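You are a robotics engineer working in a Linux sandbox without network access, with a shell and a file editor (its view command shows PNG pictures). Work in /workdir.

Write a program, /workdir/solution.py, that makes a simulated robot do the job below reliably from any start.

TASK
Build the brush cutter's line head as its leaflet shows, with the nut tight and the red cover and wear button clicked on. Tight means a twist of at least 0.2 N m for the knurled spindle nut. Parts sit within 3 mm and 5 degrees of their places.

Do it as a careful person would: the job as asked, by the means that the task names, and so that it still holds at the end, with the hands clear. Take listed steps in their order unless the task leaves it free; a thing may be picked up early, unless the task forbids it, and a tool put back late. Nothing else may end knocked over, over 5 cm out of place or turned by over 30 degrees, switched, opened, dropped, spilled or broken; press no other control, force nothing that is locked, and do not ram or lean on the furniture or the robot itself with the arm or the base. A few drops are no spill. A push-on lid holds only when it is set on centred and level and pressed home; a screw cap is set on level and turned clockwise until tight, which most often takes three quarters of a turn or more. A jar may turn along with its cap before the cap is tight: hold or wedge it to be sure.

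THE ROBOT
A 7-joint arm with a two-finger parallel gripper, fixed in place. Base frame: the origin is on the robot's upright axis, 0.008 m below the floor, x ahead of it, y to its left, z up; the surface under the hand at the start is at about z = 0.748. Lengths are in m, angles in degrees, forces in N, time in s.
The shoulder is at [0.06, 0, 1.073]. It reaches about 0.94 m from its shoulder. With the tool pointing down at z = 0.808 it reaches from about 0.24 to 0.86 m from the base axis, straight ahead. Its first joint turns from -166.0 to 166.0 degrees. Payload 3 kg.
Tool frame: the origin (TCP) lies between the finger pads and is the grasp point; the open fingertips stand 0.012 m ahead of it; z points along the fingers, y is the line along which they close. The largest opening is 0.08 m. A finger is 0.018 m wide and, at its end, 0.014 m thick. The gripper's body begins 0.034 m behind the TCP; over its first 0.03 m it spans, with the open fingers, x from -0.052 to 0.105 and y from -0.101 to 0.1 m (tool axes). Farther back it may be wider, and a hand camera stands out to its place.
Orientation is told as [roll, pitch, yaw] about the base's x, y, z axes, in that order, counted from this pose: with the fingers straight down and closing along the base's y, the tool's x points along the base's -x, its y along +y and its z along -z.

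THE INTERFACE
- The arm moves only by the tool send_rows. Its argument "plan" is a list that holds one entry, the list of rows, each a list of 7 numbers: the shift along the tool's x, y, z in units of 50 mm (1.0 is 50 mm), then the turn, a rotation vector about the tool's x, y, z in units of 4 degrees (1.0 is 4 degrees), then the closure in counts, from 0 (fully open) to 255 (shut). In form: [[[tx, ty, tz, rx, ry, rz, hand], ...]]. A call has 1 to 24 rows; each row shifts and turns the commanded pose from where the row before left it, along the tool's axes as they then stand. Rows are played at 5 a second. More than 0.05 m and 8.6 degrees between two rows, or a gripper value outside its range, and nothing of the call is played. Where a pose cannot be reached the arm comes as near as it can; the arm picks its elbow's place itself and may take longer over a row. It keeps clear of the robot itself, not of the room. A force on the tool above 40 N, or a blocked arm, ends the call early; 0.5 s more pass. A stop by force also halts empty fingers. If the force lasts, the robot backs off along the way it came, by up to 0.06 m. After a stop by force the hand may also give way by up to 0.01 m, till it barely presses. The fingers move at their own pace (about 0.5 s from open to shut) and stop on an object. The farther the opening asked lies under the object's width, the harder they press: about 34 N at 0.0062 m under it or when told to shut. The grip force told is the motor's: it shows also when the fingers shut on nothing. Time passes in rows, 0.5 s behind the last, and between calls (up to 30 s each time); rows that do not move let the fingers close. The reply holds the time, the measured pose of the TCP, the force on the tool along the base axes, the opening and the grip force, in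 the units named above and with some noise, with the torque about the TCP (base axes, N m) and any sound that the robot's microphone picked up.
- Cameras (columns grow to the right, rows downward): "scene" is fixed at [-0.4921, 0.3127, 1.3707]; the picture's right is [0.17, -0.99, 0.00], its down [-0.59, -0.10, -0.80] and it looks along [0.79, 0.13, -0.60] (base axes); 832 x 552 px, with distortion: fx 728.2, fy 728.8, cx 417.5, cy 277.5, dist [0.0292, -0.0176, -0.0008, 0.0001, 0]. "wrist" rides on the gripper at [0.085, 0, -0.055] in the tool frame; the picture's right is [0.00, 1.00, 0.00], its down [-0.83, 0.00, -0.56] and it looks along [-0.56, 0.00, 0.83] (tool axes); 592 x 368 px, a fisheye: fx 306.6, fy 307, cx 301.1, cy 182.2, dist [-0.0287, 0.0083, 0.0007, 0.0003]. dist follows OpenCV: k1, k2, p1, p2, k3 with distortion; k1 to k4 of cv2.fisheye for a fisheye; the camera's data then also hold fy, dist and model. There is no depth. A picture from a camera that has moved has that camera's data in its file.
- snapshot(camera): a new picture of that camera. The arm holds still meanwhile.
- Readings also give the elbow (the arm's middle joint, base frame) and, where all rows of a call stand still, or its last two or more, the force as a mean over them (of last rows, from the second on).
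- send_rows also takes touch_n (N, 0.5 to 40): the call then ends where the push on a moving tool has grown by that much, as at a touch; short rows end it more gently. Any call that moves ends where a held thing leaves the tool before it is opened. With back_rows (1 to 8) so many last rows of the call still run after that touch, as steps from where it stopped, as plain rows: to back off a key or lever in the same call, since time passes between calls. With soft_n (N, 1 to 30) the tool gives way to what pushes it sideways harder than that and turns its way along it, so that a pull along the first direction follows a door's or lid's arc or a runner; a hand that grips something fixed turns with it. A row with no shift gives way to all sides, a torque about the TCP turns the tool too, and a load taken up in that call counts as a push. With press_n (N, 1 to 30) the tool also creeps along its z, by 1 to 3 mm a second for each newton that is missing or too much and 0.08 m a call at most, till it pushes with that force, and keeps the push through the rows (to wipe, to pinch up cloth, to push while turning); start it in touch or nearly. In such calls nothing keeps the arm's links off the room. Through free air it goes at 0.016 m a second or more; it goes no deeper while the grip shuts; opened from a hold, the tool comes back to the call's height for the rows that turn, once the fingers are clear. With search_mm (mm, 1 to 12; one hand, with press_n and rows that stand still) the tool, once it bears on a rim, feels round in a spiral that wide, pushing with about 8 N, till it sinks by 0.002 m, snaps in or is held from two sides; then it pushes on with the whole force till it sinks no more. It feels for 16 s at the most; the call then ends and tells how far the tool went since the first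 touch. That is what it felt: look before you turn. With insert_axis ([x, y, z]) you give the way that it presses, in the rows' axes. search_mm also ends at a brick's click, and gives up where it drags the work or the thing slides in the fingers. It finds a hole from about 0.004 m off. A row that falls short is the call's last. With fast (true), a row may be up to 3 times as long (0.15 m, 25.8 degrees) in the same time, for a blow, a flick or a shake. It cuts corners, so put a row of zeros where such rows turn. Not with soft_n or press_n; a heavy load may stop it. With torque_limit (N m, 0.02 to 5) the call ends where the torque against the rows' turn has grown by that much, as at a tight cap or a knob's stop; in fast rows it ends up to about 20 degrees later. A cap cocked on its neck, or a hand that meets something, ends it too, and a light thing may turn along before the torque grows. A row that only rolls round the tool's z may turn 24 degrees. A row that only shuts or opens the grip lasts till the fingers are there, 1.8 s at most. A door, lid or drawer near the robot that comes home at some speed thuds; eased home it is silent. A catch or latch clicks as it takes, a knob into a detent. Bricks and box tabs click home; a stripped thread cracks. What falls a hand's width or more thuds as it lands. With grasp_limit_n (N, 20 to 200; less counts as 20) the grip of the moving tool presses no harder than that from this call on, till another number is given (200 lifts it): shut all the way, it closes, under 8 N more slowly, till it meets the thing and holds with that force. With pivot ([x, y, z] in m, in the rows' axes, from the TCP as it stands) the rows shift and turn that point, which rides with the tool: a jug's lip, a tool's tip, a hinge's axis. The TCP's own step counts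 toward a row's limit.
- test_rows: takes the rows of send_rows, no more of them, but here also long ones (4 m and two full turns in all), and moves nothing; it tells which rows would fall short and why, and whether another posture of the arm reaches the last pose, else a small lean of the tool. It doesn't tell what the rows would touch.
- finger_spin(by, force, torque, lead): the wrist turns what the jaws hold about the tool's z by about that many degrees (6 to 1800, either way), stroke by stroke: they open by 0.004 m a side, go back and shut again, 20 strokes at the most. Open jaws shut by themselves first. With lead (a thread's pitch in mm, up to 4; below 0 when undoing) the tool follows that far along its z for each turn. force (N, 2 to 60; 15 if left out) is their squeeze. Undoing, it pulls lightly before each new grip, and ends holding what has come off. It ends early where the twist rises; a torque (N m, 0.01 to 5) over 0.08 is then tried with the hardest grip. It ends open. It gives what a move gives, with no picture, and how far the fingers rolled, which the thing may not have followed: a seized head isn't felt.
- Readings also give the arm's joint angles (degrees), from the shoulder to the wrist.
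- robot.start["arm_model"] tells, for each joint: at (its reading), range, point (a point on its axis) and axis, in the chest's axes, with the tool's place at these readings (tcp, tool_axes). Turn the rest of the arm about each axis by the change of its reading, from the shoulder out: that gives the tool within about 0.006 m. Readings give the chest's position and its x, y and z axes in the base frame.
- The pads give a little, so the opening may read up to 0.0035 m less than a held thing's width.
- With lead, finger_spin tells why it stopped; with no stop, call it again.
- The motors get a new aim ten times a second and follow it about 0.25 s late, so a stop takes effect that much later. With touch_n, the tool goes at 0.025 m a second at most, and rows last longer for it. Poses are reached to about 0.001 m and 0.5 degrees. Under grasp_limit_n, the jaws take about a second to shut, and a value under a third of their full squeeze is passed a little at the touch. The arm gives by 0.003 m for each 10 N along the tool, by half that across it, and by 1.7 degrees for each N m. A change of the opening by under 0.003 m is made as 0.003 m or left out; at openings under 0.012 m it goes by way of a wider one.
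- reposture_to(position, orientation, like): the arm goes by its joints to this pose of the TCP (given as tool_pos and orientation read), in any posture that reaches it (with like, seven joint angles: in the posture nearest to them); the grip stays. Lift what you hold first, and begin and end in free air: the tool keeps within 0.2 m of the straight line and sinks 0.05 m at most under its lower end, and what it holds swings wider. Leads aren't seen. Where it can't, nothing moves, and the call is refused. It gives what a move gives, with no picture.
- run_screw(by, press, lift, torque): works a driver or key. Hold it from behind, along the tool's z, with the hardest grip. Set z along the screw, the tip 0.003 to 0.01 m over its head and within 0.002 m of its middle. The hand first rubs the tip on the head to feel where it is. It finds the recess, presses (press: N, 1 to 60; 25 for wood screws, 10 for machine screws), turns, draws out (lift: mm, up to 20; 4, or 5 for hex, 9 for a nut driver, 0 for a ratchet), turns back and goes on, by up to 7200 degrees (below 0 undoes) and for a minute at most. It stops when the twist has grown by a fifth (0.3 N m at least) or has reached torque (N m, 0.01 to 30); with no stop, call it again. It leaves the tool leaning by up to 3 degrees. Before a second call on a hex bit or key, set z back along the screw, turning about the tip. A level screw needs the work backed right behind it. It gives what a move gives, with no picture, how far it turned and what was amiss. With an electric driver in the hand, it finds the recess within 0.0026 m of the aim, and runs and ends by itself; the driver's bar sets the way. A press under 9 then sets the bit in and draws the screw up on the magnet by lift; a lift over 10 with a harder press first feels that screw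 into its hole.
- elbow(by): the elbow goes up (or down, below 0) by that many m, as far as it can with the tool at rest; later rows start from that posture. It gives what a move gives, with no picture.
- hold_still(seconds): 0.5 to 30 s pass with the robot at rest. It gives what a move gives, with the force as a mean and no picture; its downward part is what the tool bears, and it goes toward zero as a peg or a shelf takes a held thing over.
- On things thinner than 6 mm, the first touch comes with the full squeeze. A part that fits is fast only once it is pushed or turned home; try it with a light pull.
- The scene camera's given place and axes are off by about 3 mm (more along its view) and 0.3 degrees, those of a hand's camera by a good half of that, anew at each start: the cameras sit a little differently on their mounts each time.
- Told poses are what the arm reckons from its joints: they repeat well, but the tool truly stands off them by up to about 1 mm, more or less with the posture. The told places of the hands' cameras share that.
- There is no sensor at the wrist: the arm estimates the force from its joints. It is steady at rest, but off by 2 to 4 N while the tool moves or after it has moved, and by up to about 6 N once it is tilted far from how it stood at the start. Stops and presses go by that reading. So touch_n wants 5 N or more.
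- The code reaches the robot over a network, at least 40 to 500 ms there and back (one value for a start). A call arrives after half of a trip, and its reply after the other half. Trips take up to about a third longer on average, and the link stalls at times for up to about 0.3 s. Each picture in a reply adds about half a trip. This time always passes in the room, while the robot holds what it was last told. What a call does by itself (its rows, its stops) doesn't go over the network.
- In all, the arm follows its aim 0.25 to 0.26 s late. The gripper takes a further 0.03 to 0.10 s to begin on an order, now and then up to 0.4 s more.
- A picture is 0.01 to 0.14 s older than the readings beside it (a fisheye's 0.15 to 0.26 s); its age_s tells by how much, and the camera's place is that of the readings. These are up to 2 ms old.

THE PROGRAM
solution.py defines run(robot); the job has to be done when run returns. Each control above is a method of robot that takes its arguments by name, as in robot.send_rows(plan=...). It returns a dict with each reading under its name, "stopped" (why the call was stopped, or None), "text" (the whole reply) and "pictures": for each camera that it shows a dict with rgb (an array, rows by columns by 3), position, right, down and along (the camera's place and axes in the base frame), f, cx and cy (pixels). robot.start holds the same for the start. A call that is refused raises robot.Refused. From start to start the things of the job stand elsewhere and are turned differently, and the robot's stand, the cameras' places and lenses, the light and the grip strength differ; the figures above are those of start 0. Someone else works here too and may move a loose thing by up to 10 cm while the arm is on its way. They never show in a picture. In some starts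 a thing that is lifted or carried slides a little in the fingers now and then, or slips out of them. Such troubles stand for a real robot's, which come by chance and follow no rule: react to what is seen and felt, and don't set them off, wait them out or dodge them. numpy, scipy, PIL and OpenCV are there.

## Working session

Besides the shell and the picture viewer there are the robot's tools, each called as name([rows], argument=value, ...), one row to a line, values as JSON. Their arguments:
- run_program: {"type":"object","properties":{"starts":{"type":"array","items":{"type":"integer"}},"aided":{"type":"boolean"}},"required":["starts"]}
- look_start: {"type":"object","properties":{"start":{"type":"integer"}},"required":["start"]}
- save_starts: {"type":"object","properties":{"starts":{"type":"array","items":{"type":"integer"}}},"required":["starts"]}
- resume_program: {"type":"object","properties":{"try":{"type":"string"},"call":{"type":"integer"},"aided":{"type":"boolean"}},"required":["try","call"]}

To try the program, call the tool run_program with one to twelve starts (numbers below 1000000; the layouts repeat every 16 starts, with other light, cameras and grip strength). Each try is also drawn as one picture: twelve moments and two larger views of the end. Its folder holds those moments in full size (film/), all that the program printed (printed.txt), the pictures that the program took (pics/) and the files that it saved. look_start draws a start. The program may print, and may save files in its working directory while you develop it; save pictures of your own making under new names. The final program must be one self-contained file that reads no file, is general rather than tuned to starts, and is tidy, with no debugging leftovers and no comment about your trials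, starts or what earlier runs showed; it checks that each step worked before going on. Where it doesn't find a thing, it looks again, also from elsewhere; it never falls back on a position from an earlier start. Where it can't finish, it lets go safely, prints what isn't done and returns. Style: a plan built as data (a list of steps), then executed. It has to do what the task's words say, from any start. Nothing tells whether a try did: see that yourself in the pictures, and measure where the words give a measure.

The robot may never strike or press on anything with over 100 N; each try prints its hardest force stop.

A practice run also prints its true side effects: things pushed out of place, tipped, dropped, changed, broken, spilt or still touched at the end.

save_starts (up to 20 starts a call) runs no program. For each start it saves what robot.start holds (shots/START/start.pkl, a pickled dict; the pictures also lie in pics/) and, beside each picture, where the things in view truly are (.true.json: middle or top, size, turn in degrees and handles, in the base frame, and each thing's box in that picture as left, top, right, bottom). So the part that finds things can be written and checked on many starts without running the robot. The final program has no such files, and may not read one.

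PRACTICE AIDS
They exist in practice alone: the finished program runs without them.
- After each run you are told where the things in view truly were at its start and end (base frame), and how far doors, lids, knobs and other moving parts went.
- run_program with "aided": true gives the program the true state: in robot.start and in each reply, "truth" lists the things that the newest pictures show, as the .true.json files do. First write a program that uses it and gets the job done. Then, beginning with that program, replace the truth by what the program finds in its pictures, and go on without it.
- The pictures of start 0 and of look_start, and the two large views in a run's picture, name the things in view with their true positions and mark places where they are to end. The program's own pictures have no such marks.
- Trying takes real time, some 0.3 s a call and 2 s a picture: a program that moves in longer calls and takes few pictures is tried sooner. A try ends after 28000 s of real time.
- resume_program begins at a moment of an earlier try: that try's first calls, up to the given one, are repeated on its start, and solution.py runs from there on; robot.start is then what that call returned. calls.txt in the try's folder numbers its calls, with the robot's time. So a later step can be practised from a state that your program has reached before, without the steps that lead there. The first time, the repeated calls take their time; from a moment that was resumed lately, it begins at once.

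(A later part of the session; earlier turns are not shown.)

```bash
cd /workdir && cat src/80_fit.py
```

```text
# ---------------------------------------------------------------- fitting

THREAD_PITCH = 1.25
STROKE = 240.0
STROKE_END = -100.0
TIGHT = 0.2
MOST_MISFIT = 2.9


@dataclass(frozen=True)
class Fitting:
    """One picture of the leaflet: a part, and the height of its foot over the bench once it is fitted.

    The part first meets the work with its foot at `entry`. In the fingers it may stop up to `slack` over
    its seat; `fasten`, if any, then brings it home. An eyelet's seat lies `aside` of the spindle.
    """
    part: Part
    height: float
    entry: float
    slack: float
    fasten: object = None
    aside: float = 0.0


def misfit(part, pose, seat):
    """How far the part is off its seat. Only the housing's turn shows well enough to count, by its arc at the rim."""
    arc = HOUSING.radius * np.radians(wrap(pose.yaw - seat.yaw)) if part.shape is HOUSING else 0
    return np.hypot(length(pose.p - seat.p), arc)


class Fitter(Handler):
    """Puts the parts on the gear head."""

    def seat_of(self, fitting):
        """The eyelets' seats go with the housing, which has some play on the spindle."""
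        bench = self.bench
        base = bench.fitted.get(SPOOL_HOUSING, bench.head) if fitting.aside else bench.head
        return Pose([*base.apply((fitting.aside, 0, 0))[:2], bench.level + fitting.height], base.R)

    def keep_in_reach(self, fitting):
        """Moves the part aside if, by its turn, the growing line head would make it hard to take."""
        for _ in range(4):
            if self.would_be_blocked(fitting):
                self.lay_ready(fitting.part, self.seat_of(fitting))

    def would_be_blocked(self, fitting):
        bench, pose, fitted = self.bench, self.locate(fitting.part), self.bench.fitted
        bench.fitted = {earlier.part: self.seat_of(earlier) for earlier in LEAFLET_ORDER[:LEAFLET_ORDER.index(fitting)]}
        cost = least_cost(self.useful_grasps(fitting.part, pose, self.seat_of(fitting)))
        bench.fitted = fitted
        return cost > 45

    def fit(self, fitting):
        """Brings the part to its seat, unless a mishap has left it there; then fastens it and looks whether it sits right."""
        part, seat = fitting.part, self.seat_of(fitting)
        if not self.is_left_on_seat(fitting, seat):
            self.fetch(part, seat)
            self.set_on(fitting, seat)
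        elif fitting.fasten:
            grasp = min(grasps(part, self.bench.loose[part], 0), key=lambda grasp: abs(self.arm.twist(grasp.tool)))
            if not self.take(part, replace(grasp, opening=part.width + 8)):
                raise Trouble("it has moved")
        if fitting.fasten:
            fitting.fasten(self, seat)
        self.let_go(part.width + 7, 45)
        self.check(fitting)

    def is_left_on_seat(self, fitting, seat):
        last_seen = self.bench.last_seen.get(fitting.part)
        pose = last_seen is not None and length((last_seen - seat.p)[:2]) < 25 and self.look_on_seat(fitting)
        return pose and misfit(fitting.part, pose, seat) < (fitting.slack if fitting.fasten else MOST_MISFIT)

    def height_over(self, seat):
        return (self.arm.pose @ self.hold.pose).p[2] - seat.p[2]

    def over_seat(self, seat, height):
        options = self.seatings(self.hold.part, self.hold.pose, seat)
        if not options:
            raise Trouble("it sits in the fingers so that it cannot be fitted")
        return options[0].tool.shifted((height - HOVER) * UP)

    def set_on(self, fitting, seat):
        """Lowers the held part on its seat. While it lands on a rim, it is dabbed on at the likeliest place that is left."""
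        arm, lead = self.arm, fitting.entry - fitting.height
        self.carry(self.over_seat(seat, lead + 14))
        self.check_hold()
        seated, places = self.over_seat(seat, 0), grid(3, 0.15)
        chances, height = (2 + (places ** 2).sum(axis=1)) ** -3.0, lead + 2.5
        arm.clicked = False
        for _ in range(40):
            place = places[chances.argmax()]
            arm.move(seated.shifted(place + (height + 1.5) * UP))
            arm.feel(-(height + 5.5) * UP)
            height = self.height_over(seat)
            if height < fitting.slack:
                return
            for tried, certainty in (((arm.pose @ self.hold.pose).p - seat.p, 0.9), (place, 0.5)):
                chances *= 1 - certainty * np.exp(-((places - tried)[:, :2] ** 2).sum(axis=1) / 0.25)
        raise Trouble("it does not go down on its seat")

    def screw_down(self, seat):
        """Starts the nut on its thread, then runs it down, stroke by stroke, until the wrist feels that it is tight."""
        arm, to_go = self.arm, max(self.height_over(seat), 0)
        strokes = int(np.ceil(to_go / THREAD_PITCH * 360 / STROKE))
        level, lowest = arm.pose.p[2] - 0.8, arm.pose.p[2] - to_go
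        axis = (arm.pose @ self.hold.pose).p[:2]
        arm.roll(max(arm.twist(arm.aim) - STROKE_END, 1), step=12)
        self.forget_hold()
        for stroke in range(strokes + 6):
            arm.open_to(SPINDLE_NUT.width + 7)
            arm.roll(arm.twist(arm.aim) - STROKE_END - STROKE)
            arm.move(Pose([*axis, max(level, lowest)], tool_axes(arm.outward(seat.p) + STROKE_END + STROKE)))
            tight = stroke >= strokes and self.greatest_twist() > TIGHT
            self.grip_nut()
            arm.roll(arm.twist(arm.aim) - STROKE_END)
            if tight:
                return
            level -= THREAD_PITCH * STROKE / 360
        raise Trouble("it does not get tight")

    def grip_nut(self):
        self.arm.open_to(0)
        if abs(self.arm.gap - SPINDLE_NUT.width) > 2.5:
            raise Trouble("it has come off the stud")

    def greatest_twist(self):
        """Turns slowly, first with open fingers and then gripping. Returns the most twist that gripping added, in N m."""
        arm, twists = self.arm, []
        for count in range(34):
            if count == 12:
                self.grip_nut()
            arm.roll(2)
            twists.append(arm.reply["ft_torque"][2])
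        return np.convolve(twists[12:], np.ones(4) / 4, "valid").max() - np.mean(twists[2:12])

    def press_home(self, seat):
        """Presses straight down until the part has clicked."""
        arm = self.arm
        for _ in range(3):
            arm.play([arm.aim] * 15, press_n=30)
            arm.play([arm.pose] * 2)
            if arm.clicked:
                return
        raise Trouble("it does not click")

    def push_home(self, seat):
        """Lets go of the button and presses it in with the shut fingers."""
        arm = self.arm
        self.let_go(WEAR_BUTTON.width + 8, 22)
        arm.open_to(0)
        arm.feel(-20 * UP)
        self.press_home(seat)
        arm.move(arm.aim.shifted(10 * UP))

    def look_on_seat(self, fitting):
        """Looks from two sides for the part on or over its seat. Returns its pose, or None."""
        bench, part, seat = self.bench, fitting.part, self.seat_of(fitting)
        self.arm.opening = WIDEST
        views = [self.look_at(part.shape.middle(seat), 150, yaw, bench.screens(part)) for yaw in (45, -45)]
        shifts = stacked(grid(3, 0.5), np.arange(-2, fitting.entry - fitting.height + 2))
        score, pose = fit_near(part.shape, seat, views, shifts, LEVEL, range(-12, 13, 2))
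        bench.fitted.pop(part, None)
        bench.loose.pop(part, None)
        if part.margin(score, pose) > 0:
            bench.loose[part] = pose
        return bench.loose.get(part)

    def check(self, fitting, most_misfit=MOST_MISFIT):
        """Makes sure that the part is seen to sit on its seat."""
        seat, pose = self.seat_of(fitting), self.look_on_seat(fitting)
        if not pose:
            raise Trouble("it is not to be seen on its seat")
        if misfit(fitting.part, pose, seat) > most_misfit:
            raise Trouble("it does not sit right")
        self.bench.fitted[fitting.part] = self.bench.loose.pop(fitting.part)

    def free_hand(self):
        """Lets the fingers come to rest, puts down what they still hold, and lifts them clear."""
        arm, hold = self.arm, self.hold
        arm.play([arm.aim] * 2)
        if hold and arm.opening == 0 and arm.gap > 2:
            try:
                self.put_down(settled(hold.part, arm.pose @ hold.pose).R)
                return
            except Trouble as trouble:
                print(f"Putting down the {hold.part.name}: {trouble}.")
            if self.hold and arm.gap > 2:
                arm.feel((self.bench.level - arm.aim.p[2]) * UP, step=4)
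        self.let_go(arm.gap + 6, 45)


# ---------------------------------------------------------------- the plan

@dataclass(frozen=True)
class Step:
    words: str
    action: object
    arguments: tuple = ()
    tries: int = 2
    needed: bool = True


LEAFLET_ORDER = [
    Fitting(GRASS_CUP, height=50, entry=81, slack=1.7),
    Fitting(DRIVE_PLATE, height=53, entry=81, slack=10),
    Fitting(SPOOL_HOUSING, height=64.5, entry=81, slack=2.5),
    Fitting(SPINDLE_NUT, height=69, entry=101, slack=8.7, fasten=Fitter.screw_down),
    Fitting(FIRST_EYELET, height=80.5, entry=101, slack=5, aside=-44.25),
    Fitting(SECOND_EYELET, height=80.5, entry=101, slack=5, aside=44.25),
    Fitting(BUMP_SPRING, height=84, entry=101, slack=2.5),
    Fitting(LINE_SPOOL, height=69, entry=107, slack=3),
    Fitting(BUMP_KNOB, height=97, entry=107, slack=3),
    Fitting(SPOOL_COVER, height=95, entry=125, slack=4.5, fasten=Fitter.press_home),
    Fitting(WEAR_BUTTON, height=119, entry=125, slack=4.5, fasten=Fitter.push_home),
]
FIND_PARTS = Step("find the parts", Fitter.survey)
FREE_HAND = Step("take the hand clear", Fitter.free_hand, needed=False)


def build_plan():
    fits = [Step(f"fit the {fitting.part.name}", Fitter.fit, (fitting,), tries=10) for fitting in LEAFLET_ORDER]
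    precautions = [Step(f"keep the {fitting.part.name} in reach", Fitter.keep_in_reach, (fitting,), tries=3, needed=False)
                   for fitting in LEAFLET_ORDER]
    return [
        Step("straighten the arm", Fitter.face_ahead, needed=False),
        Step("find the gear head", Fitter.sight_gear_head),
        Step("measure the gear head", Fitter.measure_gear_head),
        FIND_PARTS,
        *fits[:2],
        *precautions[3:],
        *fits[2:4],
        Step("check the housing under the tight nut", Fitter.check, (LEAFLET_ORDER[2], HOUSING.radius * np.radians(5))),
        *fits[4:],
        FREE_HAND,
    ]


def attempt(fitter, step):
    """Tries the step once. Returns whether it worked."""
    try:
        step.action(fitter, *step.arguments)
        return True
    except (Trouble, fitter.robot.Refused) as trouble:
        print(f"Trying to {step.words}: {trouble}.")
        return False


def carry_out(fitter, step):
    """Does the step, starting it over after a mishap. Returns whether the plan can go on."""
    for count in range(step.tries):
        if count and count % 2 == 0:
            attempt(fitter, FIND_PARTS)
        if attempt(fitter, step):
            return True
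        attempt(fitter, FREE_HAND)
    return not step.needed


def run(robot):
    fitter, plan = Fitter(robot), build_plan()
    while plan and carry_out(fitter, plan[0]):
        plan.pop(0)
    print(f"Not done: {', '.join(step.words for step in plan if step.needed)}." if plan else "The line head is built.")
```

resume_program(try="080_start141867", call=149, aided=true)

```text
start 141867: the program ran to its end; ended at 516 s after 57 calls; force stops 0; side effects: none; picture: runs/084_start141867/film.png
truly, at the start (base frame, m): grass cup middle [0.126, 0.637, 0.745], turned -66.0 degrees; drive plate middle [-0.015, 0.721, 0.745], turned -175.0 degrees; spool housing middle [0.093, 0.477, 0.757], turned -26.0 degrees; line eyelet middle [0.239, 0.461, 0.749], turned -93.0 degrees; line eyelet middle [0.044, 0.771, 0.749], turned 128.0 degrees; bump spring middle [0.37, 0.498, 0.75], turned -51.0 degrees; wound line spool middle [0.452, 0.627, 0.758], turned 119.0 degrees; bump knob middle [0.405, 0.39, 0.753], turned -128.0 degrees; knurled spindle nut middle [0.083, 0.38, 0.75], turned 27.0 degrees; spool cover middle [0.525, 0.5, 0.749], turned -173.0 degrees; wear button middle [0.325, 0.409, 0.747], turned 124.0 degrees; base gasket middle [0.668, 0.41, 0.755], turned 0.0 degrees
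truly, at the end (base frame, m): grass cup middle [0.258, 0.529, 0.795], turned -106.0 degrees; drive plate middle [0.258, 0.529, 0.798], turned -180.0 degrees; spool housing middle [0.093, 0.477, 0.757], turned -26.0 degrees; line eyelet middle [0.098, 0.591, 0.749], turned -112.0 degrees; line eyelet middle [0.018, 0.611, 0.749], turned -4.0 degrees; bump spring middle [0.37, 0.498, 0.75], turned -51.0 degrees; wound line spool middle [0.452, 0.627, 0.758], turned 119.0 degrees; bump knob middle [0.405, 0.39, 0.753], turned -128.0 degrees; knurled spindle nut middle [0.083, 0.38, 0.75], turned 27.0 degrees; spool cover middle [0.525, 0.5, 0.749], turned -173.0 degrees; wear button middle [0.325, 0.409, 0.747], turned 124.0 degrees; line head leaflet middle [0.295, 0.808, 0.872], turned -2.0 degrees
```

```bash
cd /workdir && cat src/*.py > solution.py && cp solution.py dev/final_v3.py && python3 -m py_compile solution.py && grep -n "truth\|open(\|print(" solution.py; cat src/10_shapes.py src/15_dims.py
```

```text
1659:                print(f"Putting down the {hold.part.name}: {trouble}.")
1717:        print(f"Trying to {step.words}: {trouble}.")
1736:    print(f"Not done: {', '.join(step.words for step in plan if step.needed)}." if plan else "The line head is built.")
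# ---------------------------------------------------------------- shapes

@dataclass
class Prism:
    """An upright disc from z0 to z1, trimmed to |x| <= hx and |y| <= hy. It is added or cut away."""
    z0: float
    z1: float
    r: float = 999.0
    hx: float = 999.0
    hy: float = 999.0
    x: float = 0.0
    y: float = 0.0
    taper: float = 0.0
    cut: bool = False
    edges: str = "top foot side"

    def radius(self, z):
        return self.r - self.taper * (z - self.z0) / (self.z1 - self.z0)

    def holds(self, q):
        x, y, z = q[..., 0] - self.x, q[..., 1] - self.y, q[..., 2]
        return ((z >= self.z0) & (z <= self.z1) & (np.abs(x) <= self.hx) & (np.abs(y) <= self.hy)
                & (x * x + y * y <= self.radius(z) ** 2))

    def outline(self, z, spacing):
        """Points and tangents of the cross section at height z."""
        r = self.radius(z)
        a = np.linspace(0, 2 * np.pi, 4 * int(max(4, np.pi * r / 2 / spacing)), endpoint=False)
        points, tangents = [np.c_[r * np.cos(a), r * np.sin(a)]], [np.c_[-np.sin(a), np.cos(a)]]
        for across, along, axis in ((self.hx, self.hy, np.array([0.0, 1.0])), (self.hy, self.hx, np.array([1.0, 0.0]))):
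            if across < r:
                reach = min(along, np.sqrt(r * r - across * across)) - 0.6
                run = np.linspace(-reach, reach, int(2 * reach / spacing) + 2)
                for side in (-across, across):
                    points.append(run[:, None] * axis + side * axis[::-1])
                    tangents.append(np.tile(axis, (len(run), 1)))
        points, tangents = np.vstack(points), np.vstack(tangents)
        keep = (np.abs(points) <= (self.hx, self.hy)).all(axis=1)
        count = keep.sum()
        return np.c_[points[keep] + (self.x, self.y), np.full(count, z)], np.c_[tangents[keep], np.zeros(count)]

    def uprights(self, eye, spacing):
        """Points on the upright edges seen from eye: a box's corners or a cylinder's flanks."""
        if self.r > np.hypot(self.hx, self.hy):
            feet = np.array([(sx * self.hx, sy * self.hy) for sx in (-1, 1) for sy in (-1, 1)])
        else:
            sight = eye[:2] - (self.x, self.y)
            if self.taper or length(sight) < 1.1 * self.r:
                return NO_POINTS
            a = np.arctan2(sight[1], sight[0]) + np.arccos(self.r / length(sight)) * np.array([-1, 1])
            feet = self.r * np.c_[np.cos(a), np.sin(a)]
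            feet = feet[(np.abs(feet) <= (self.hx, self.hy)).all(axis=1)]
        heights = np.arange(self.z0 + 1, self.z1 - 0.9, spacing)
        return np.array([(x + self.x, y + self.y, z) for x, y in feet for z in heights]).reshape(-1, 3)


class Shape:
    """A solid made of prisms, with the edges that a camera can see on it. Tipped over, it may look like another."""

    def __init__(self, prisms, spacing=2.0, keyed=False, marks=(), when_tipped=None):
        self.prisms, self.spacing, self.keyed, self.when_tipped = prisms, spacing, keyed, when_tipped or self
        rims = [p.outline(z, spacing) for p in prisms for z, word in ((p.z0, "foot"), (p.z1, "top")) if word in p.edges]
        points, tangents = (np.vstack(column) for column in zip(*rims))
        keep = self.on_crease(points, tangents)
        self.points, self.tangents = (np.vstack(column) for column in zip((points[keep], tangents[keep]), *marks))
        self.rims = np.vstack([p.outline(z, spacing)[0] for p in prisms if not p.cut for z in (p.z0, p.z1)])
        self.bounds = np.array([self.rims.min(axis=0), self.rims.max(axis=0)])
        self.height = self.bounds[1, 2]
        self.radius = float(np.linalg.norm(self.rims[:, :2], axis=1).max())

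    def middle(self, pose):
        return pose.apply(UP * self.height / 2)

    def lowest(self, pose):
        return float(pose.apply(self.rims)[:, 2].min())

    def resting(self, place, axes):
        """The pose in which the shape, turned that way, has its middle over the place and touches its level."""
        turned = Pose(R=axes)
        return turned.shifted(place - (*self.middle(turned)[:2], self.lowest(turned)))

    def holds(self, q):
        inside = np.zeros(q.shape[:-1], bool)
        for prism in self.prisms:
            inside = inside & ~prism.holds(q) if prism.cut else inside | prism.holds(q)
        return inside

    def filled_around(self, points, tangents):
        """How many of twelve probes round each edge point lie in the solid."""
        first = np.cross(tangents, (0.0, 0.001, 1.0))
        first /= np.linalg.norm(first, axis=1, keepdims=True)
        a = np.radians(np.arange(15, 360, 30))[:, None, None]
        return self.holds(points + 0.3 * (np.cos(a) * first + np.sin(a) * np.cross(tangents, first))).sum(axis=0)

    def on_crease(self, points, tangents):
        return ~np.isin(self.filled_around(points, tangents), (0, 6, 12))

    def hides(self, points, eye):
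        """Whether the solid stands between each point and the eye."""
        rays = eye - points + 1e-9
        lengths = np.linalg.norm(rays, axis=1)
        rays /= lengths[:, None]
        bounds = (self.bounds[:, None] - points) / rays
        enter, leave = np.maximum(bounds.min(axis=0).max(axis=1), 0.7), np.minimum(bounds.max(axis=0).min(axis=1), lengths)
        hidden = enter < leave
        steps = np.linspace(enter[hidden], leave[hidden], 40)[..., None]
        hidden[hidden] = self.holds((points[hidden] + steps * rays[hidden]).astype(np.float32)).any(axis=0)
        return hidden

    def edges_from(self, eye):
        """Points and tangents of the edges in sight of eye, all in the shape's own frame."""
        sides = np.vstack([NO_POINTS] + [p.uprights(eye, self.spacing) for p in self.prisms if "side" in p.edges])
        along = np.tile(UP, (len(sides), 1))
        real = ~np.isin(self.filled_around(sides, along), (0, 12))
        points, tangents = np.vstack([self.points, sides[real]]), np.vstack([self.tangents, along[real]])
        seen = ~self.hides(points, eye)
        return points[seen], tangents[seen]


def hole(z0, z1, edges="top foot", **size):
    return Prism(z0, z1, cut=True, edges=edges, **size)


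def bore_mark(x, z, r):
    """Points and tangents of a circle on the face at x."""
    a = np.radians(np.arange(0, 360, 10))
    return np.c_[np.full(len(a), x), r * np.cos(a), z + r * np.sin(a)], np.c_[0 * a, -np.sin(a), np.cos(a)]


GEAR_HEAD = Shape(
    [Prism(0, 6, hx=55.8, hy=69.6, y=29, edges="top foot"),
     Prism(6, 41, hx=25.1, hy=11, y=82, edges="top"),
     Prism(6, 46, hx=19, hy=36, y=36, edges=""),
     Prism(6, 44, r=24.6, edges="side"),
     Prism(44, 50, r=19.9, edges="top"),
     Prism(50, 53, r=10.1, edges="top"),
     Prism(53, 69, r=6.8, hy=5),
     Prism(69, 80.4, r=3.8, edges="top side")]
    + [Prism(6, 10.8, r=4.6, x=x, y=y, edges="top") for x in (-45, 45) for y in (-30.3, 87.5)],
    keyed=True)
LEAFLET = Shape([Prism(-2, 0, hx=210, hy=149, y=149, edges="top")], spacing=8, keyed=True)
LEAFLET_SLOPE = Pose(R=turn((60, 0, 0)))
CUP = Shape([Prism(0, 11.6, r=28.9), hole(2.2, 11.6, r=26.2, edges="top"), hole(0, 2.2, r=12, edges="top")])
PLATE = Shape([Prism(0, 11.4, r=21.9), hole(0, 11.4, r=7.3, hy=5.2, edges="top")], spacing=1.0, keyed=True)
HOUSING = Shape(
    [Prism(0, 36, r=48.8, hx=45.8), hole(3.8, 36, r=45.6, hx=42.7), hole(0, 3.8, r=7.5, hy=5.6)]
    + [hole(16.5, 36, hx=1.6, hy=6.2, x=x, edges="top foot side") for x in (-44.25, 44.25)],
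    keyed=True)
NUT = Shape([Prism(0, 15.6, r=12.5), Prism(15.6, 20.8, r=7.3)], spacing=1.2)
EYELET = Shape(
    [Prism(0, 18.4, hx=2.6, hy=5.5, edges="top foot")] + [Prism(0, 18.4, hx=1.2, hy=8.4, x=x) for x in (-3.7, 3.7)],
    spacing=1.0, keyed=True, marks=[bore_mark(x, 9.5, 2.7) for x in (-4.9, 4.9)])
COILS = Shape([Prism(0, 20.2, r=10.5), hole(0, 20.2, r=8.5)], spacing=1.2,
              marks=[Prism(0, 20.2, r=10.5).outline(z, 1.2) for z in range(2, 19, 2)])
SPRING = Shape([Prism(0, 1, r=9.5, edges=""), Prism(1, 20.2, r=10.5), hole(0, 20.2, r=8.5, edges="top")], spacing=1.2,
               when_tipped=COILS)
SPOOL = Shape([Prism(0, 2.2, r=32.1), Prism(2.2, 25.5, r=29.5), Prism(25.5, 27.8, r=32.1), Prism(27.8, 37.5, r=18),
               hole(0, 37.5, r=13.8, edges="top")])
KNOB = Shape([Prism(0, 2.7, r=25), Prism(2.7, 26.3, r=21.4), Prism(26.3, 28, r=21.4, taper=1.7, edges="top"),
              hole(21.5, 28, r=9.3)])
COVER = Shape([Prism(0, 5.3, r=42, edges=""), Prism(5.3, 7.7, r=50), Prism(7.7, 19.6, r=26.1),
               hole(0, 19.6, r=22.2, edges="top")])
BUTTON_CAP = [Prism(6, 11.5, r=17), Prism(11.5, 15, r=17, taper=3.5, edges="top")]
BUTTON = Shape([Prism(0, 6, r=8.5, edges=""), *BUTTON_CAP], spacing=1.2,
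               when_tipped=Shape([Prism(0, 6, r=8.5), *BUTTON_CAP], spacing=1.2))
SPINDLE_TOP = 81.0

# Colours against the bench top, as the lowest and highest lightness, warmth and greenness.
STEEL = ((-0.9, -0.6, -0.2), (0.9, 0.12, 0.08))
WHITE = ((-0.2, -0.6, -0.2), (0.9, 0.1, 0.08))
BLACK = ((-2.5, -0.6, -0.2), (-0.3, -0.05, 0.05))
BRASS = ((-1.0, 0.25, 0.03), (0.6, 1.3, 0.4))
YELLOW = ((-0.8, 0.5, 0.12), (0.4, 2.5, 1.0))
RED = ((-1.0, 0.3, -1.5), (0.2, 2.0, -0.3))

STANDING, ON_SIDE, ON_END, UPSIDE_DOWN = (0, 0, 0), (0, 90, 0), (90, 0, 0), (0, 180, 0)


@dataclass(frozen=True, eq=False)
class Part:
    """A loose part. The fingers take it where it is `width` wide, with their tips `tips` above its foot.

    `lies` lists, as rotation vectors, how it may lie after a fall. `least_match` tells how well it has to
    match the pictures to count as seen: standing, and tipped over.
    """
    name: str
    shape: Shape
    colour: tuple
    width: float
    tips: float
    lies: tuple
    least_match: tuple = (0.45, 0.4)

    def margin(self, score, pose):
        return score - self.least_match[pose.tipped]


GRASS_CUP = Part("grass cup", CUP, STEEL, 57, 2, (UPSIDE_DOWN, ON_SIDE))
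DRIVE_PLATE = Part("drive plate", PLATE, BRASS, 43.5, 5, (ON_SIDE,), (0.55, 0.45))
SPOOL_HOUSING = Part("spool housing", HOUSING, BLACK, 4, 13, (ON_END,))
SPINDLE_NUT = Part("spindle nut", NUT, BLACK, 25, 6, (UPSIDE_DOWN, ON_SIDE, (0, 135, 0)))
FIRST_EYELET = Part("first eyelet", EYELET, STEEL, 10, 4, (ON_SIDE, ON_END), (0.38, 0.33))
SECOND_EYELET = Part("second eyelet", EYELET, STEEL, 10, 4, (ON_SIDE, ON_END), (0.38, 0.33))
BUMP_SPRING = Part("bump spring", SPRING, STEEL, 21.5, 5, (ON_SIDE,), (0.38, 0.25))
LINE_SPOOL = Part("line spool", SPOOL, WHITE, 35.5, 29.5, (UPSIDE_DOWN, ON_SIDE))
BUMP_KNOB = Part("bump knob", KNOB, YELLOW, 42.5, 13, (UPSIDE_DOWN, (0, 99, 0)))
SPOOL_COVER = Part("spool cover", COVER, RED, 53, 9.3, (UPSIDE_DOWN,))
WEAR_BUTTON = Part("wear button", BUTTON, STEEL, 33, 4, (UPSIDE_DOWN, ON_SIDE))
PLAINEST_FIRST = (SPOOL_COVER, SPOOL_HOUSING, LINE_SPOOL, BUMP_KNOB, DRIVE_PLATE, GRASS_CUP, SPINDLE_NUT,
                  WEAR_BUTTON, BUMP_SPRING, FIRST_EYELET, SECOND_EYELET)
```

run_program(starts=[381924,438261,177222,155975,279832,71497,351178,319195,860316,635613,617822,6751])

```text
start 381924: the program ran to its end; ended at 688 s after 393 calls; force stops 0; side effects: none; picture: runs/085_start381924/film.png
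truly, at the start (base frame, m): grass cup middle [0.487, 0.174, 0.744], turned -179.0 degrees; drive plate middle [0.28, 0.356, 0.744], turned -85.0 degrees; spool housing middle [0.412, 0.446, 0.756], turned -104.0 degrees; line eyelet middle [0.527, 0.473, 0.748], turned -59.0 degrees; line eyelet middle [0.471, 0.551, 0.748], turned 159.0 degrees; bump spring middle [0.426, 0.293, 0.749], turned 97.0 degrees; wound line spool middle [0.613, 0.164, 0.757], turned 66.0 degrees; bump knob middle [0.737, 0.279, 0.752], turned -157.0 degrees; knurled spindle nut middle [0.438, 0.602, 0.749], turned 138.0 degrees; spool cover middle [0.83, 0.17, 0.748], turned -158.0 degrees; wear button middle [0.505, 0.273, 0.746], turned 122.0 degrees
truly, at the end (base frame, m): spool housing middle [0.565, 0.314, 0.821], turned 141.0 degrees; line eyelet middle [0.531, 0.342, 0.829], turned -39.0 degrees; line eyelet middle [0.599, 0.287, 0.829], turned 141.0 degrees; bump knob middle [0.565, 0.315, 0.849], turned -147.0 degrees; spool cover middle [0.565, 0.314, 0.843], turned -138.0 degrees; wear button middle [0.565, 0.315, 0.864], turned 112.0 degrees; line head leaflet middle [0.784, 0.478, 0.871], turned -42.0 degrees
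truly, parts that move: door lever turns from 0 (shut) to 40 (open) degrees: -0 at the start, -0 to -0 on the way, -0 at the end
The line head is built.

start 438261: the program ran to its end; ended at 761 s after 389 calls; force stops 0; side effects: none; picture: runs/085_start438261/film.png
truly, at the start (base frame, m): grass cup middle [0.341, 0.344, 0.741], turned 157.0 degrees; drive plate middle [0.5, 0.57, 0.741], turned 41.0 degrees; spool housing middle [0.432, 0.403, 0.753], turned -137.0 degrees; line eyelet middle [0.68, 0.122, 0.745], turned 82.0 degrees; line eyelet middle [0.517, 0.195, 0.745], turned 62.0 degrees; bump spring middle [0.633, -0.025, 0.746], turned 108.0 degrees; wound line spool middle [0.596, 0.148, 0.754], turned -146.0 degrees; bump knob middle [0.443, 0.152, 0.749], turned 146.0 degrees; knurled spindle nut middle [0.455, 0.291, 0.746], turned -145.0 degrees; spool cover middle [0.719, 0.021, 0.745], turned -151.0 degrees; wear button middle [0.662, 0.205, 0.743], turned 73.0 degrees
truly, at the end (base frame, m): spool housing middle [0.561, 0.252, 0.818], turned 135.0 degrees; line eyelet middle [0.592, 0.221, 0.826], turned 135.0 degrees; line eyelet middle [0.53, 0.284, 0.826], turned -46.0 degrees; bump knob middle [0.561, 0.252, 0.846], turned 150.0 degrees; spool cover middle [0.561, 0.252, 0.84], turned -128.0 degrees; wear button middle [0.561, 0.252, 0.862], turned -23.0 degrees; line head leaflet middle [0.751, 0.449, 0.868], turned -52.0 degrees
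The line head is built.

start 177222: the program ran to its end; ended at 804 s after 405 calls; force stops 0; side effects: none; picture: runs/085_start177222/film.png
truly, at the start (base frame, m): grass cup middle [0.455, 0.18, 0.75], turned -143.0 degrees; drive plate middle [0.416, 0.334, 0.749], turned -23.0 degrees; spool housing middle [0.481, 0.438, 0.761], turned -162.0 degrees; line eyelet middle [0.752, 0.313, 0.753], turned -114.0 degrees; line eyelet middle [0.312, 0.395, 0.753], turned -73.0 degrees; bump spring middle [0.524, 0.145, 0.754], turned 103.0 degrees; wound line spool middle [0.747, 0.166, 0.763], turned 137.0 degrees; bump knob middle [0.568, 0.094, 0.757], turned -38.0 degrees; knurled spindle nut middle [0.568, 0.376, 0.755], turned -171.0 degrees; spool cover middle [0.78, 0.024, 0.754], turned -149.0 degrees; wear button middle [0.498, 0.261, 0.751], turned -36.0 degrees
truly, at the end (base frame, m): spool housing middle [0.602, 0.265, 0.827], turned 131.0 degrees; line eyelet middle [0.574, 0.298, 0.834], turned -49.0 degrees; bump knob middle [0.603, 0.266, 0.854], turned -18.0 degrees; spool cover middle [0.602, 0.265, 0.849], turned -119.0 degrees; wear button middle [0.603, 0.266, 0.87], turned -46.0 degrees; line head leaflet middle [0.797, 0.476, 0.876], turned -55.0 degrees
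The line head is built.

start 155975: the program ran to its end; ended at 816 s after 385 calls; force stops 0; side effects: none; picture: runs/085_start155975/film.png
truly, at the start (base frame, m): grass cup middle [0.236, 0.441, 0.754], turned -87.0 degrees; drive plate middle [0.408, 0.353, 0.754], turned 54.0 degrees; spool housing middle [0.392, 0.535, 0.766], turned -57.0 degrees; line eyelet middle [0.286, 0.49, 0.757], turned 169.0 degrees; line eyelet middle [0.572, 0.274, 0.757], turned -164.0 degrees; bump spring middle [0.445, 0.428, 0.758], turned -139.0 degrees; wound line spool middle [0.686, 0.169, 0.767], turned 161.0 degrees; bump knob middle [0.654, 0.293, 0.762], turned -34.0 degrees; knurled spindle nut middle [0.479, 0.596, 0.759], turned -113.0 degrees; spool cover middle [0.792, 0.235, 0.758], turned -30.0 degrees; wear button middle [0.703, 0.374, 0.755], turned 103.0 degrees
truly, at the end (base frame, m): spool housing middle [0.554, 0.388, 0.831], turned -40.0 degrees; line eyelet middle [0.588, 0.359, 0.838], turned 139.0 degrees; line eyelet middle [0.52, 0.417, 0.838], turned 140.0 degrees; bump knob middle [0.554, 0.388, 0.858], turned -3.0 degrees; spool cover middle [0.554, 0.388, 0.853], turned -10.0 degrees; wear button middle [0.554, 0.388, 0.874], turned -46.0 degrees; line head leaflet middle [0.726, 0.58, 0.88], turned -39.0 degrees
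The line head is built.

start 279832: the program ran to its end; ended at 845 s after 422 calls; force stops 0; side effects: none; picture: runs/085_start279832/film.png
truly, at the start (base frame, m): grass cup middle [0.096, 0.552, 0.741], turned -94.0 degrees; drive plate middle [0.007, 0.37, 0.741], turned 83.0 degrees; spool housing middle [0.12, 0.428, 0.753], turned -5.0 degrees; line eyelet middle [0.344, 0.658, 0.744], turned 19.0 degrees; line eyelet middle [0.016, 0.629, 0.744], turned 66.0 degrees; bump spring middle [0.412, 0.6, 0.745], turned 53.0 degrees; wound line spool middle [0.513, 0.353, 0.754], turned -54.0 degrees; bump knob middle [0.202, 0.58, 0.749], turned 86.0 degrees; knurled spindle nut middle [0.478, 0.569, 0.746], turned -117.0 degrees; spool cover middle [0.353, 0.386, 0.745], turned -170.0 degrees; wear button middle [0.472, 0.452, 0.742], turned 95.0 degrees
truly, at the end (base frame, m): spool housing middle [0.304, 0.52, 0.818], turned -3.0 degrees; line eyelet middle [0.26, 0.522, 0.826], turned -4.0 degrees; line eyelet middle [0.349, 0.517, 0.826], turned -3.0 degrees; bump knob middle [0.304, 0.52, 0.846], turned 141.0 degrees; spool cover middle [0.304, 0.52, 0.84], turned -165.0 degrees; wear button middle [0.304, 0.52, 0.861], turned 109.0 degrees; line head leaflet middle [0.357, 0.796, 0.868], turned -10.0 degrees
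Trying to keep the first eyelet in reach: it slipped out of the fingers.
Trying to fit the spool housing: it does not sit right.
The line head is built.

start 71497: the program ran to its end; ended at 745 s after 372 calls; force stops 0; side effects: none; picture: runs/085_start71497/film.png
truly, at the start (base frame, m): grass cup middle [0.393, 0.398, 0.741], turned -129.0 degrees; drive plate middle [0.092, 0.62, 0.741], turned -52.0 degrees; spool housing middle [0.091, 0.477, 0.753], turned -35.0 degrees; line eyelet middle [-0.008, 0.409, 0.744], turned -35.0 degrees; line eyelet middle [0.115, 0.765, 0.744], turned 153.0 degrees; bump spring middle [0.202, 0.464, 0.745], turned -48.0 degrees; wound line spool middle [0.431, 0.525, 0.754], turned 154.0 degrees; bump knob middle [0.267, 0.466, 0.749], turned -81.0 degrees; knurled spindle nut middle [0.192, 0.533, 0.746], turned 87.0 degrees; spool cover middle [0.57, 0.571, 0.745], turned 168.0 degrees; wear button middle [0.492, 0.415, 0.742], turned 62.0 degrees; base gasket middle [0.697, 0.433, 0.751], turned -3.0 degrees
truly, at the end (base frame, m): spool housing middle [0.295, 0.578, 0.818], turned -3.0 degrees; line eyelet middle [0.25, 0.581, 0.826], turned -3.0 degrees; bump knob middle [0.295, 0.578, 0.846], turned -85.0 degrees; spool cover middle [0.295, 0.578, 0.84], turned -176.0 degrees; wear button middle [0.295, 0.578, 0.861], turned 89.0 degrees; line head leaflet middle [0.389, 0.817, 0.868], turned -6.0 degrees
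The line head is built.

start 351178: the program ran to its end; ended at 685 s after 388 calls; force stops 0; side effects: none; picture: runs/085_start351178/film.png
truly, at the start (base frame, m): grass cup middle [0.438, 0.259, 0.744], turned 97.0 degrees; drive plate middle [0.328, 0.269, 0.744], turned 130.0 degrees; spool housing middle [0.414, 0.427, 0.756], turned -78.0 degrees; line eyelet middle [0.317, 0.466, 0.747], turned 125.0 degrees; line eyelet middle [0.205, 0.282, 0.747], turned -172.0 degrees; bump spring middle [0.548, 0.356, 0.748], turned 65.0 degrees; wound line spool middle [0.5, 0.074, 0.757], turned 142.0 degrees; bump knob middle [0.645, 0.07, 0.752], turned -49.0 degrees; knurled spindle nut middle [0.365, 0.212, 0.749], turned -168.0 degrees; spool cover middle [0.778, 0.03, 0.748], turned 150.0 degrees; wear button middle [0.619, 0.157, 0.745], turned -146.0 degrees; line head leaflet middle [0.757, 0.38, 0.871], turned -39.0 degrees
truly, at the end (base frame, m): spool housing middle [0.525, 0.226, 0.821], turned -46.0 degrees; line eyelet middle [0.556, 0.194, 0.829], turned 134.0 degrees; line eyelet middle [0.495, 0.257, 0.829], turned 134.0 degrees; bump knob middle [0.526, 0.226, 0.849], turned -34.0 degrees; spool cover middle [0.525, 0.226, 0.843], turned -175.0 degrees; wear button middle [0.526, 0.226, 0.864], turned 139.0 degrees; line head leaflet middle [0.757, 0.38, 0.871], turned -39.0 degrees
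The line head is built.

start 319195: the program ran to its end; ended at 1288 s after 406 calls; force stops 0; side effects: none; picture: runs/085_start319195/film.png
truly, at the start (base frame, m): grass cup middle [0.126, 0.637, 0.748], turned -66.0 degrees; drive plate middle [-0.015, 0.721, 0.748], turned -175.0 degrees; spool housing middle [0.093, 0.477, 0.76], turned -26.0 degrees; line eyelet middle [0.239, 0.461, 0.751], turned -93.0 degrees; line eyelet middle [0.044, 0.771, 0.751], turned 128.0 degrees; bump spring middle [0.37, 0.498, 0.752], turned -51.0 degrees; wound line spool middle [0.452, 0.627, 0.761], turned 119.0 degrees; bump knob middle [0.405, 0.39, 0.756], turned -128.0 degrees; knurled spindle nut middle [0.083, 0.38, 0.753], turned 27.0 degrees; spool cover middle [0.525, 0.5, 0.752], turned -173.0 degrees; wear button middle [0.325, 0.409, 0.749], turned 124.0 degrees
truly, at the end (base frame, m): grass cup middle [0.258, 0.529, 0.798], turned -106.0 degrees; spool housing middle [0.257, 0.529, 0.825], turned 2.0 degrees; line eyelet middle [0.213, 0.528, 0.832], turned 2.0 degrees; line eyelet middle [0.052, 0.87, 0.751], turned 127.0 degrees; bump spring middle [0.37, 0.498, 0.752], turned -51.0 degrees; wound line spool middle [0.452, 0.627, 0.761], turned 119.0 degrees; bump knob middle [0.405, 0.39, 0.756], turned -128.0 degrees; knurled spindle nut middle [0.258, 0.529, 0.822], turned -11.0 degrees; spool cover middle [0.525, 0.5, 0.752], turned -173.0 degrees; wear button middle [0.325, 0.409, 0.749], turned 124.0 degrees; line head leaflet middle [0.295, 0.808, 0.874], turned -2.0 degrees
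Trying to keep the second eyelet in reach: the fingers cannot get at it.
Trying to keep the second eyelet in reach: the fingers cannot get at it.
Trying to keep the second eyelet in reach: the fingers cannot get at it.
Trying to fit the spindle nut: it slipped out of the fingers.
Trying to fit the second eyelet: the fingers cannot get at it.
Trying to fit the second eyelet: the fingers cannot get at it.
Trying to fit the second eyelet: the fingers cannot get at it.
Trying to fit the second eyelet: the fingers cannot get at it.
Trying to fit the second eyelet: the fingers cannot get at it.
Trying to fit the second eyelet: the fingers cannot get at it.
Trying to fit the second eyelet: the fingers cannot get at it.
Trying to fit the second eyelet: the fingers cannot get at it.
Trying to fit the second eyelet: the fingers cannot get at it.
Trying to fit the second eyelet: the fingers cannot get at it.
Not done: fit the second eyelet, fit the bump spring, fit the line spool, fit the bump knob, fit the spool cover, fit the wear button.

start 860316: the program ran to its end; ended at 770 s after 421 calls; force stops 0; side effects: none; picture: runs/085_start860316/film.png
truly, at the start (base frame, m): grass cup middle [0.642, 0.193, 0.738], turned -175.0 degrees; drive plate middle [0.622, 0.463, 0.738], turned 57.0 degrees; spool housing middle [0.43, 0.491, 0.75], turned -35.0 degrees; line eyelet middle [0.401, 0.356, 0.742], turned 152.0 degrees; line eyelet middle [0.292, 0.382, 0.742], turned -53.0 degrees; bump spring middle [0.559, 0.085, 0.743], turned -128.0 degrees; wound line spool middle [0.49, 0.36, 0.751], turned -67.0 degrees; bump knob middle [0.469, 0.227, 0.746], turned 125.0 degrees; knurled spindle nut middle [0.591, 0.603, 0.743], turned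 23.0 degrees; spool cover middle [0.762, 0.112, 0.742], turned 112.0 degrees; wear button middle [0.685, -0.014, 0.74], turned 122.0 degrees
truly, at the end (base frame, m): spool housing middle [0.613, 0.313, 0.815], turned -46.0 degrees; line eyelet middle [0.644, 0.281, 0.823], turned 133.0 degrees; line eyelet middle [0.583, 0.345, 0.823], turned -47.0 degrees; bump knob middle [0.614, 0.313, 0.843], turned 128.0 degrees; spool cover middle [0.613, 0.313, 0.837], turned 135.0 degrees; wear button middle [0.614, 0.313, 0.858], turned 125.0 degrees; line head leaflet middle [0.85, 0.47, 0.865], turned -46.0 degrees
truly, parts that move: door lever turns from 0 (shut) to 40 (open) degrees: -0 at the start, -0 to -0 on the way, -0 at the end
Trying to fit the spindle nut: the fingers did not get hold of it.
The line head is built.

start 635613: the program ran to its end; ended at 883 s after 414 calls; force stops 0; side effects: none; picture: runs/085_start635613/film.png
truly, at the start (base frame, m): grass cup middle [0.074, 0.468, 0.737], turned -60.0 degrees; drive plate middle [-0.047, 0.427, 0.737], turned -156.0 degrees; spool housing middle [0.259, 0.442, 0.749], turned 175.0 degrees; line eyelet middle [-0.071, 0.658, 0.741], turned -172.0 degrees; line eyelet middle [-0.005, 0.507, 0.741], turned 16.0 degrees; bump spring middle [0.529, 0.543, 0.742], turned -18.0 degrees; wound line spool middle [0.476, 0.445, 0.75], turned -87.0 degrees; bump knob middle [0.071, 0.633, 0.745], turned 139.0 degrees; knurled spindle nut middle [0.367, 0.505, 0.742], turned 157.0 degrees; spool cover middle [0.395, 0.655, 0.741], turned 70.0 degrees; wear button middle [0.114, 0.544, 0.739], turned -10.0 degrees; base gasket middle [0.635, 0.46, 0.747], turned -1.0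 degrees
truly, at the end (base frame, m): spool housing middle [0.227, 0.585, 0.814], turned -180.0 degrees; line eyelet middle [0.183, 0.585, 0.822], turned 180.0 degrees; bump knob middle [0.227, 0.586, 0.842], turned 108.0 degrees; spool cover middle [0.227, 0.585, 0.836], turned 79.0 degrees; wear button middle [0.227, 0.586, 0.858], turned 9.0 degrees; line head leaflet middle [0.173, 0.839, 0.864], turned 1.0 degrees
The line head is built.

start 617822: the program ran to its end; ended at 815 s after 444 calls; force stops 0; side effects: none; picture: runs/085_start617822/film.png
truly, at the start (base frame, m): grass cup middle [0.314, 0.611, 0.755], turned 76.0 degrees; drive plate middle [0.067, 0.78, 0.755], turned 105.0 degrees; spool housing middle [0.061, 0.635, 0.767], turned -175.0 degrees; line eyelet middle [0.044, 0.547, 0.758], turned -54.0 degrees; line eyelet middle [0.405, 0.723, 0.758], turned -50.0 degrees; bump spring middle [0.184, 0.536, 0.759], turned 98.0 degrees; wound line spool middle [0.41, 0.646, 0.768], turned -77.0 degrees; bump knob middle [0.399, 0.506, 0.763], turned 24.0 degrees; knurled spindle nut middle [0.152, 0.746, 0.76], turned 114.0 degrees; spool cover middle [0.562, 0.668, 0.759], turned 40.0 degrees; wear button middle [0.384, 0.84, 0.756], turned -176.0 degrees
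truly, at the end (base frame, m): spool housing middle [0.265, 0.709, 0.832], turned -175.0 degrees; line eyelet middle [0.22, 0.705, 0.839], turned 5.0 degrees; bump knob middle [0.264, 0.71, 0.86], turned 38.0 degrees; spool cover middle [0.265, 0.709, 0.854], turned 65.0 degrees; wear button middle [0.264, 0.71, 0.875], turned 29.0 degrees; line head leaflet middle [0.304, 0.984, 0.882], turned 6.0 degrees
The line head is built.

start 6751: the program ran to its end; ended at 920 s after 435 calls; force stops 0; side effects: none; picture: runs/085_start6751/film.png
truly, at the start (base frame, m): grass cup middle [0.563, 0.302, 0.748], turned -138.0 degrees; drive plate middle [0.487, 0.279, 0.748], turned 126.0 degrees; spool housing middle [0.514, 0.468, 0.76], turned -20.0 degrees; line eyelet middle [0.615, 0.169, 0.752], turned 53.0 degrees; line eyelet middle [0.563, 0.605, 0.752], turned -68.0 degrees; bump spring middle [0.799, 0.151, 0.753], turned -29.0 degrees; wound line spool middle [0.764, 0.253, 0.761], turned 44.0 degrees; bump knob middle [0.462, 0.356, 0.756], turned -122.0 degrees; knurled spindle nut middle [0.329, 0.428, 0.753], turned -21.0 degrees; spool cover middle [0.738, 0.057, 0.752], turned 60.0 degrees; wear button middle [0.593, 0.395, 0.75], turned -72.0 degrees
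truly, at the end (base frame, m): spool housing middle [0.654, 0.34, 0.825], turned -47.0 degrees; line eyelet middle [0.624, 0.372, 0.833], turned 133.0 degrees; line eyelet middle [0.684, 0.308, 0.833], turned -47.0 degrees; bump knob middle [0.654, 0.34, 0.853], turned -129.0 degrees; spool cover middle [0.654, 0.34, 0.847], turned 92.0 degrees; wear button middle [0.654, 0.34, 0.869], turned 11.0 degrees; line head leaflet middle [0.827, 0.496, 0.875], turned -39.0 degrees
Trying to fit the drive plate: it slipped out of the fingers.
The line head is built.
```

View /workdir/runs/085_start319195/film.png

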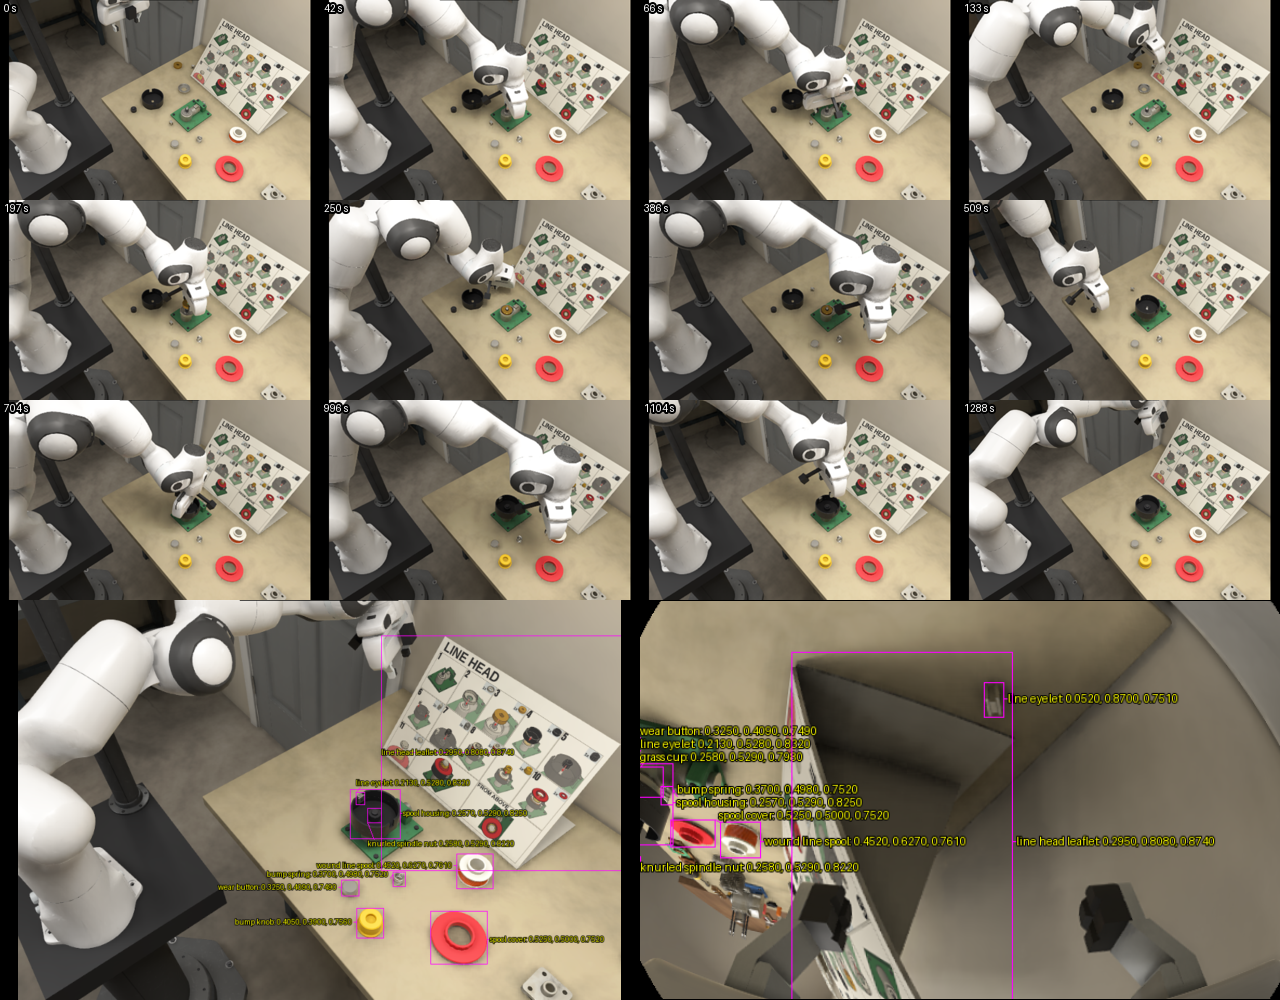

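```bash
cd /workdir && ls runs/085_start319195 runs/085_start319195/pics | head -40; cat dev/cl.py; cat dev/pc.py; python3 dev/cl.py 085_start319195 0 130 | cut -c1-150
```

```text
runs/085_start319195:
calls.txt
film
film.png
pics
printed.txt
solution.py

runs/085_start319195/pics:
000_scene.json
000_scene.png
000_wrist.json
000_wrist.png
004_wrist.json
004_wrist.png
008_wrist.json
008_wrist.png
011_wrist.json
011_wrist.png
015_wrist.json
015_wrist.png
018_wrist.json
018_wrist.png
026_wrist.json
026_wrist.png
028_wrist.json
028_wrist.png
033_wrist.json
033_wrist.png
036_wrist.json
036_wrist.png
039_wrist.json
039_wrist.png
041_wrist.json
041_wrist.png
044_wrist.json
044_wrist.png
046_wrist.json
046_wrist.png
049_wrist.json
# calls of a run without a log: python3 dev/cl.py RUN from to
import sys,json,os,numpy as np
r='/workdir/runs/'+sys.argv[1]; a,b=int(sys.argv[2]),int(sys.argv[3]); t0=0; out=[]
import glob; P=iter(sorted(glob.glob(r+'/pics/*_wrist.json'))[1:])
for l in open(r+'/calls.txt'):
    n,t,_,name=l.split()[:4]; n=int(n); t=float(t)
    f=name=='snapshot' and next(P,None)
    if a<=n<=b:
        if f:
            j=json.load(open(f)); R=np.array([j['right'],j['down'],j['along']]).T@np.array([[0,1,0],[-.828,0,-.56],[-.56,0,.828]])
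            out.append(f"[{n} pic {(1000*np.array(j['position'])-R@[85,0,-55]).round().astype(int).tolist()}]")
        else: out.append(f"{n}:{'T' if name=='test_rows' else '%.1f'%(t-t0)}")
    t0=t
print(*out)
# montage of the pictures of given calls: python3 dev/pc.py RUN call...
import sys,glob
from PIL import Image
r='/workdir/runs/'+sys.argv[1]; want=list(map(int,sys.argv[2:])); P=iter(sorted(glob.glob(r+'/pics/*_wrist.png'))[1:]); ims=[]
for l in open(r+'/calls.txt'):
    n,t,_,name=l.split()[:4]
    f=name=='snapshot' and next(P,None)
    if f and int(n) in want: ims.append(Image.open(f)); print(n,f)
W=Image.new('RGB',(592*2,368*((len(ims)+1)//2)))
for i,m in enumerate(ims): W.paste(m,((i%2)*592,(i//2)*368))
W.save('/workdir/pics/a.png')
1:3.1 2:4.9 [3 pic [238, 492, 935]] 4:6.7 5:1.8 [6 pic [256, 526, 865]] 7:4.3 [8 pic [253, 530, 865]] 9:6.1 10:1.7 [11 pic [260, 529, 865]] 12:4.5 [13
```

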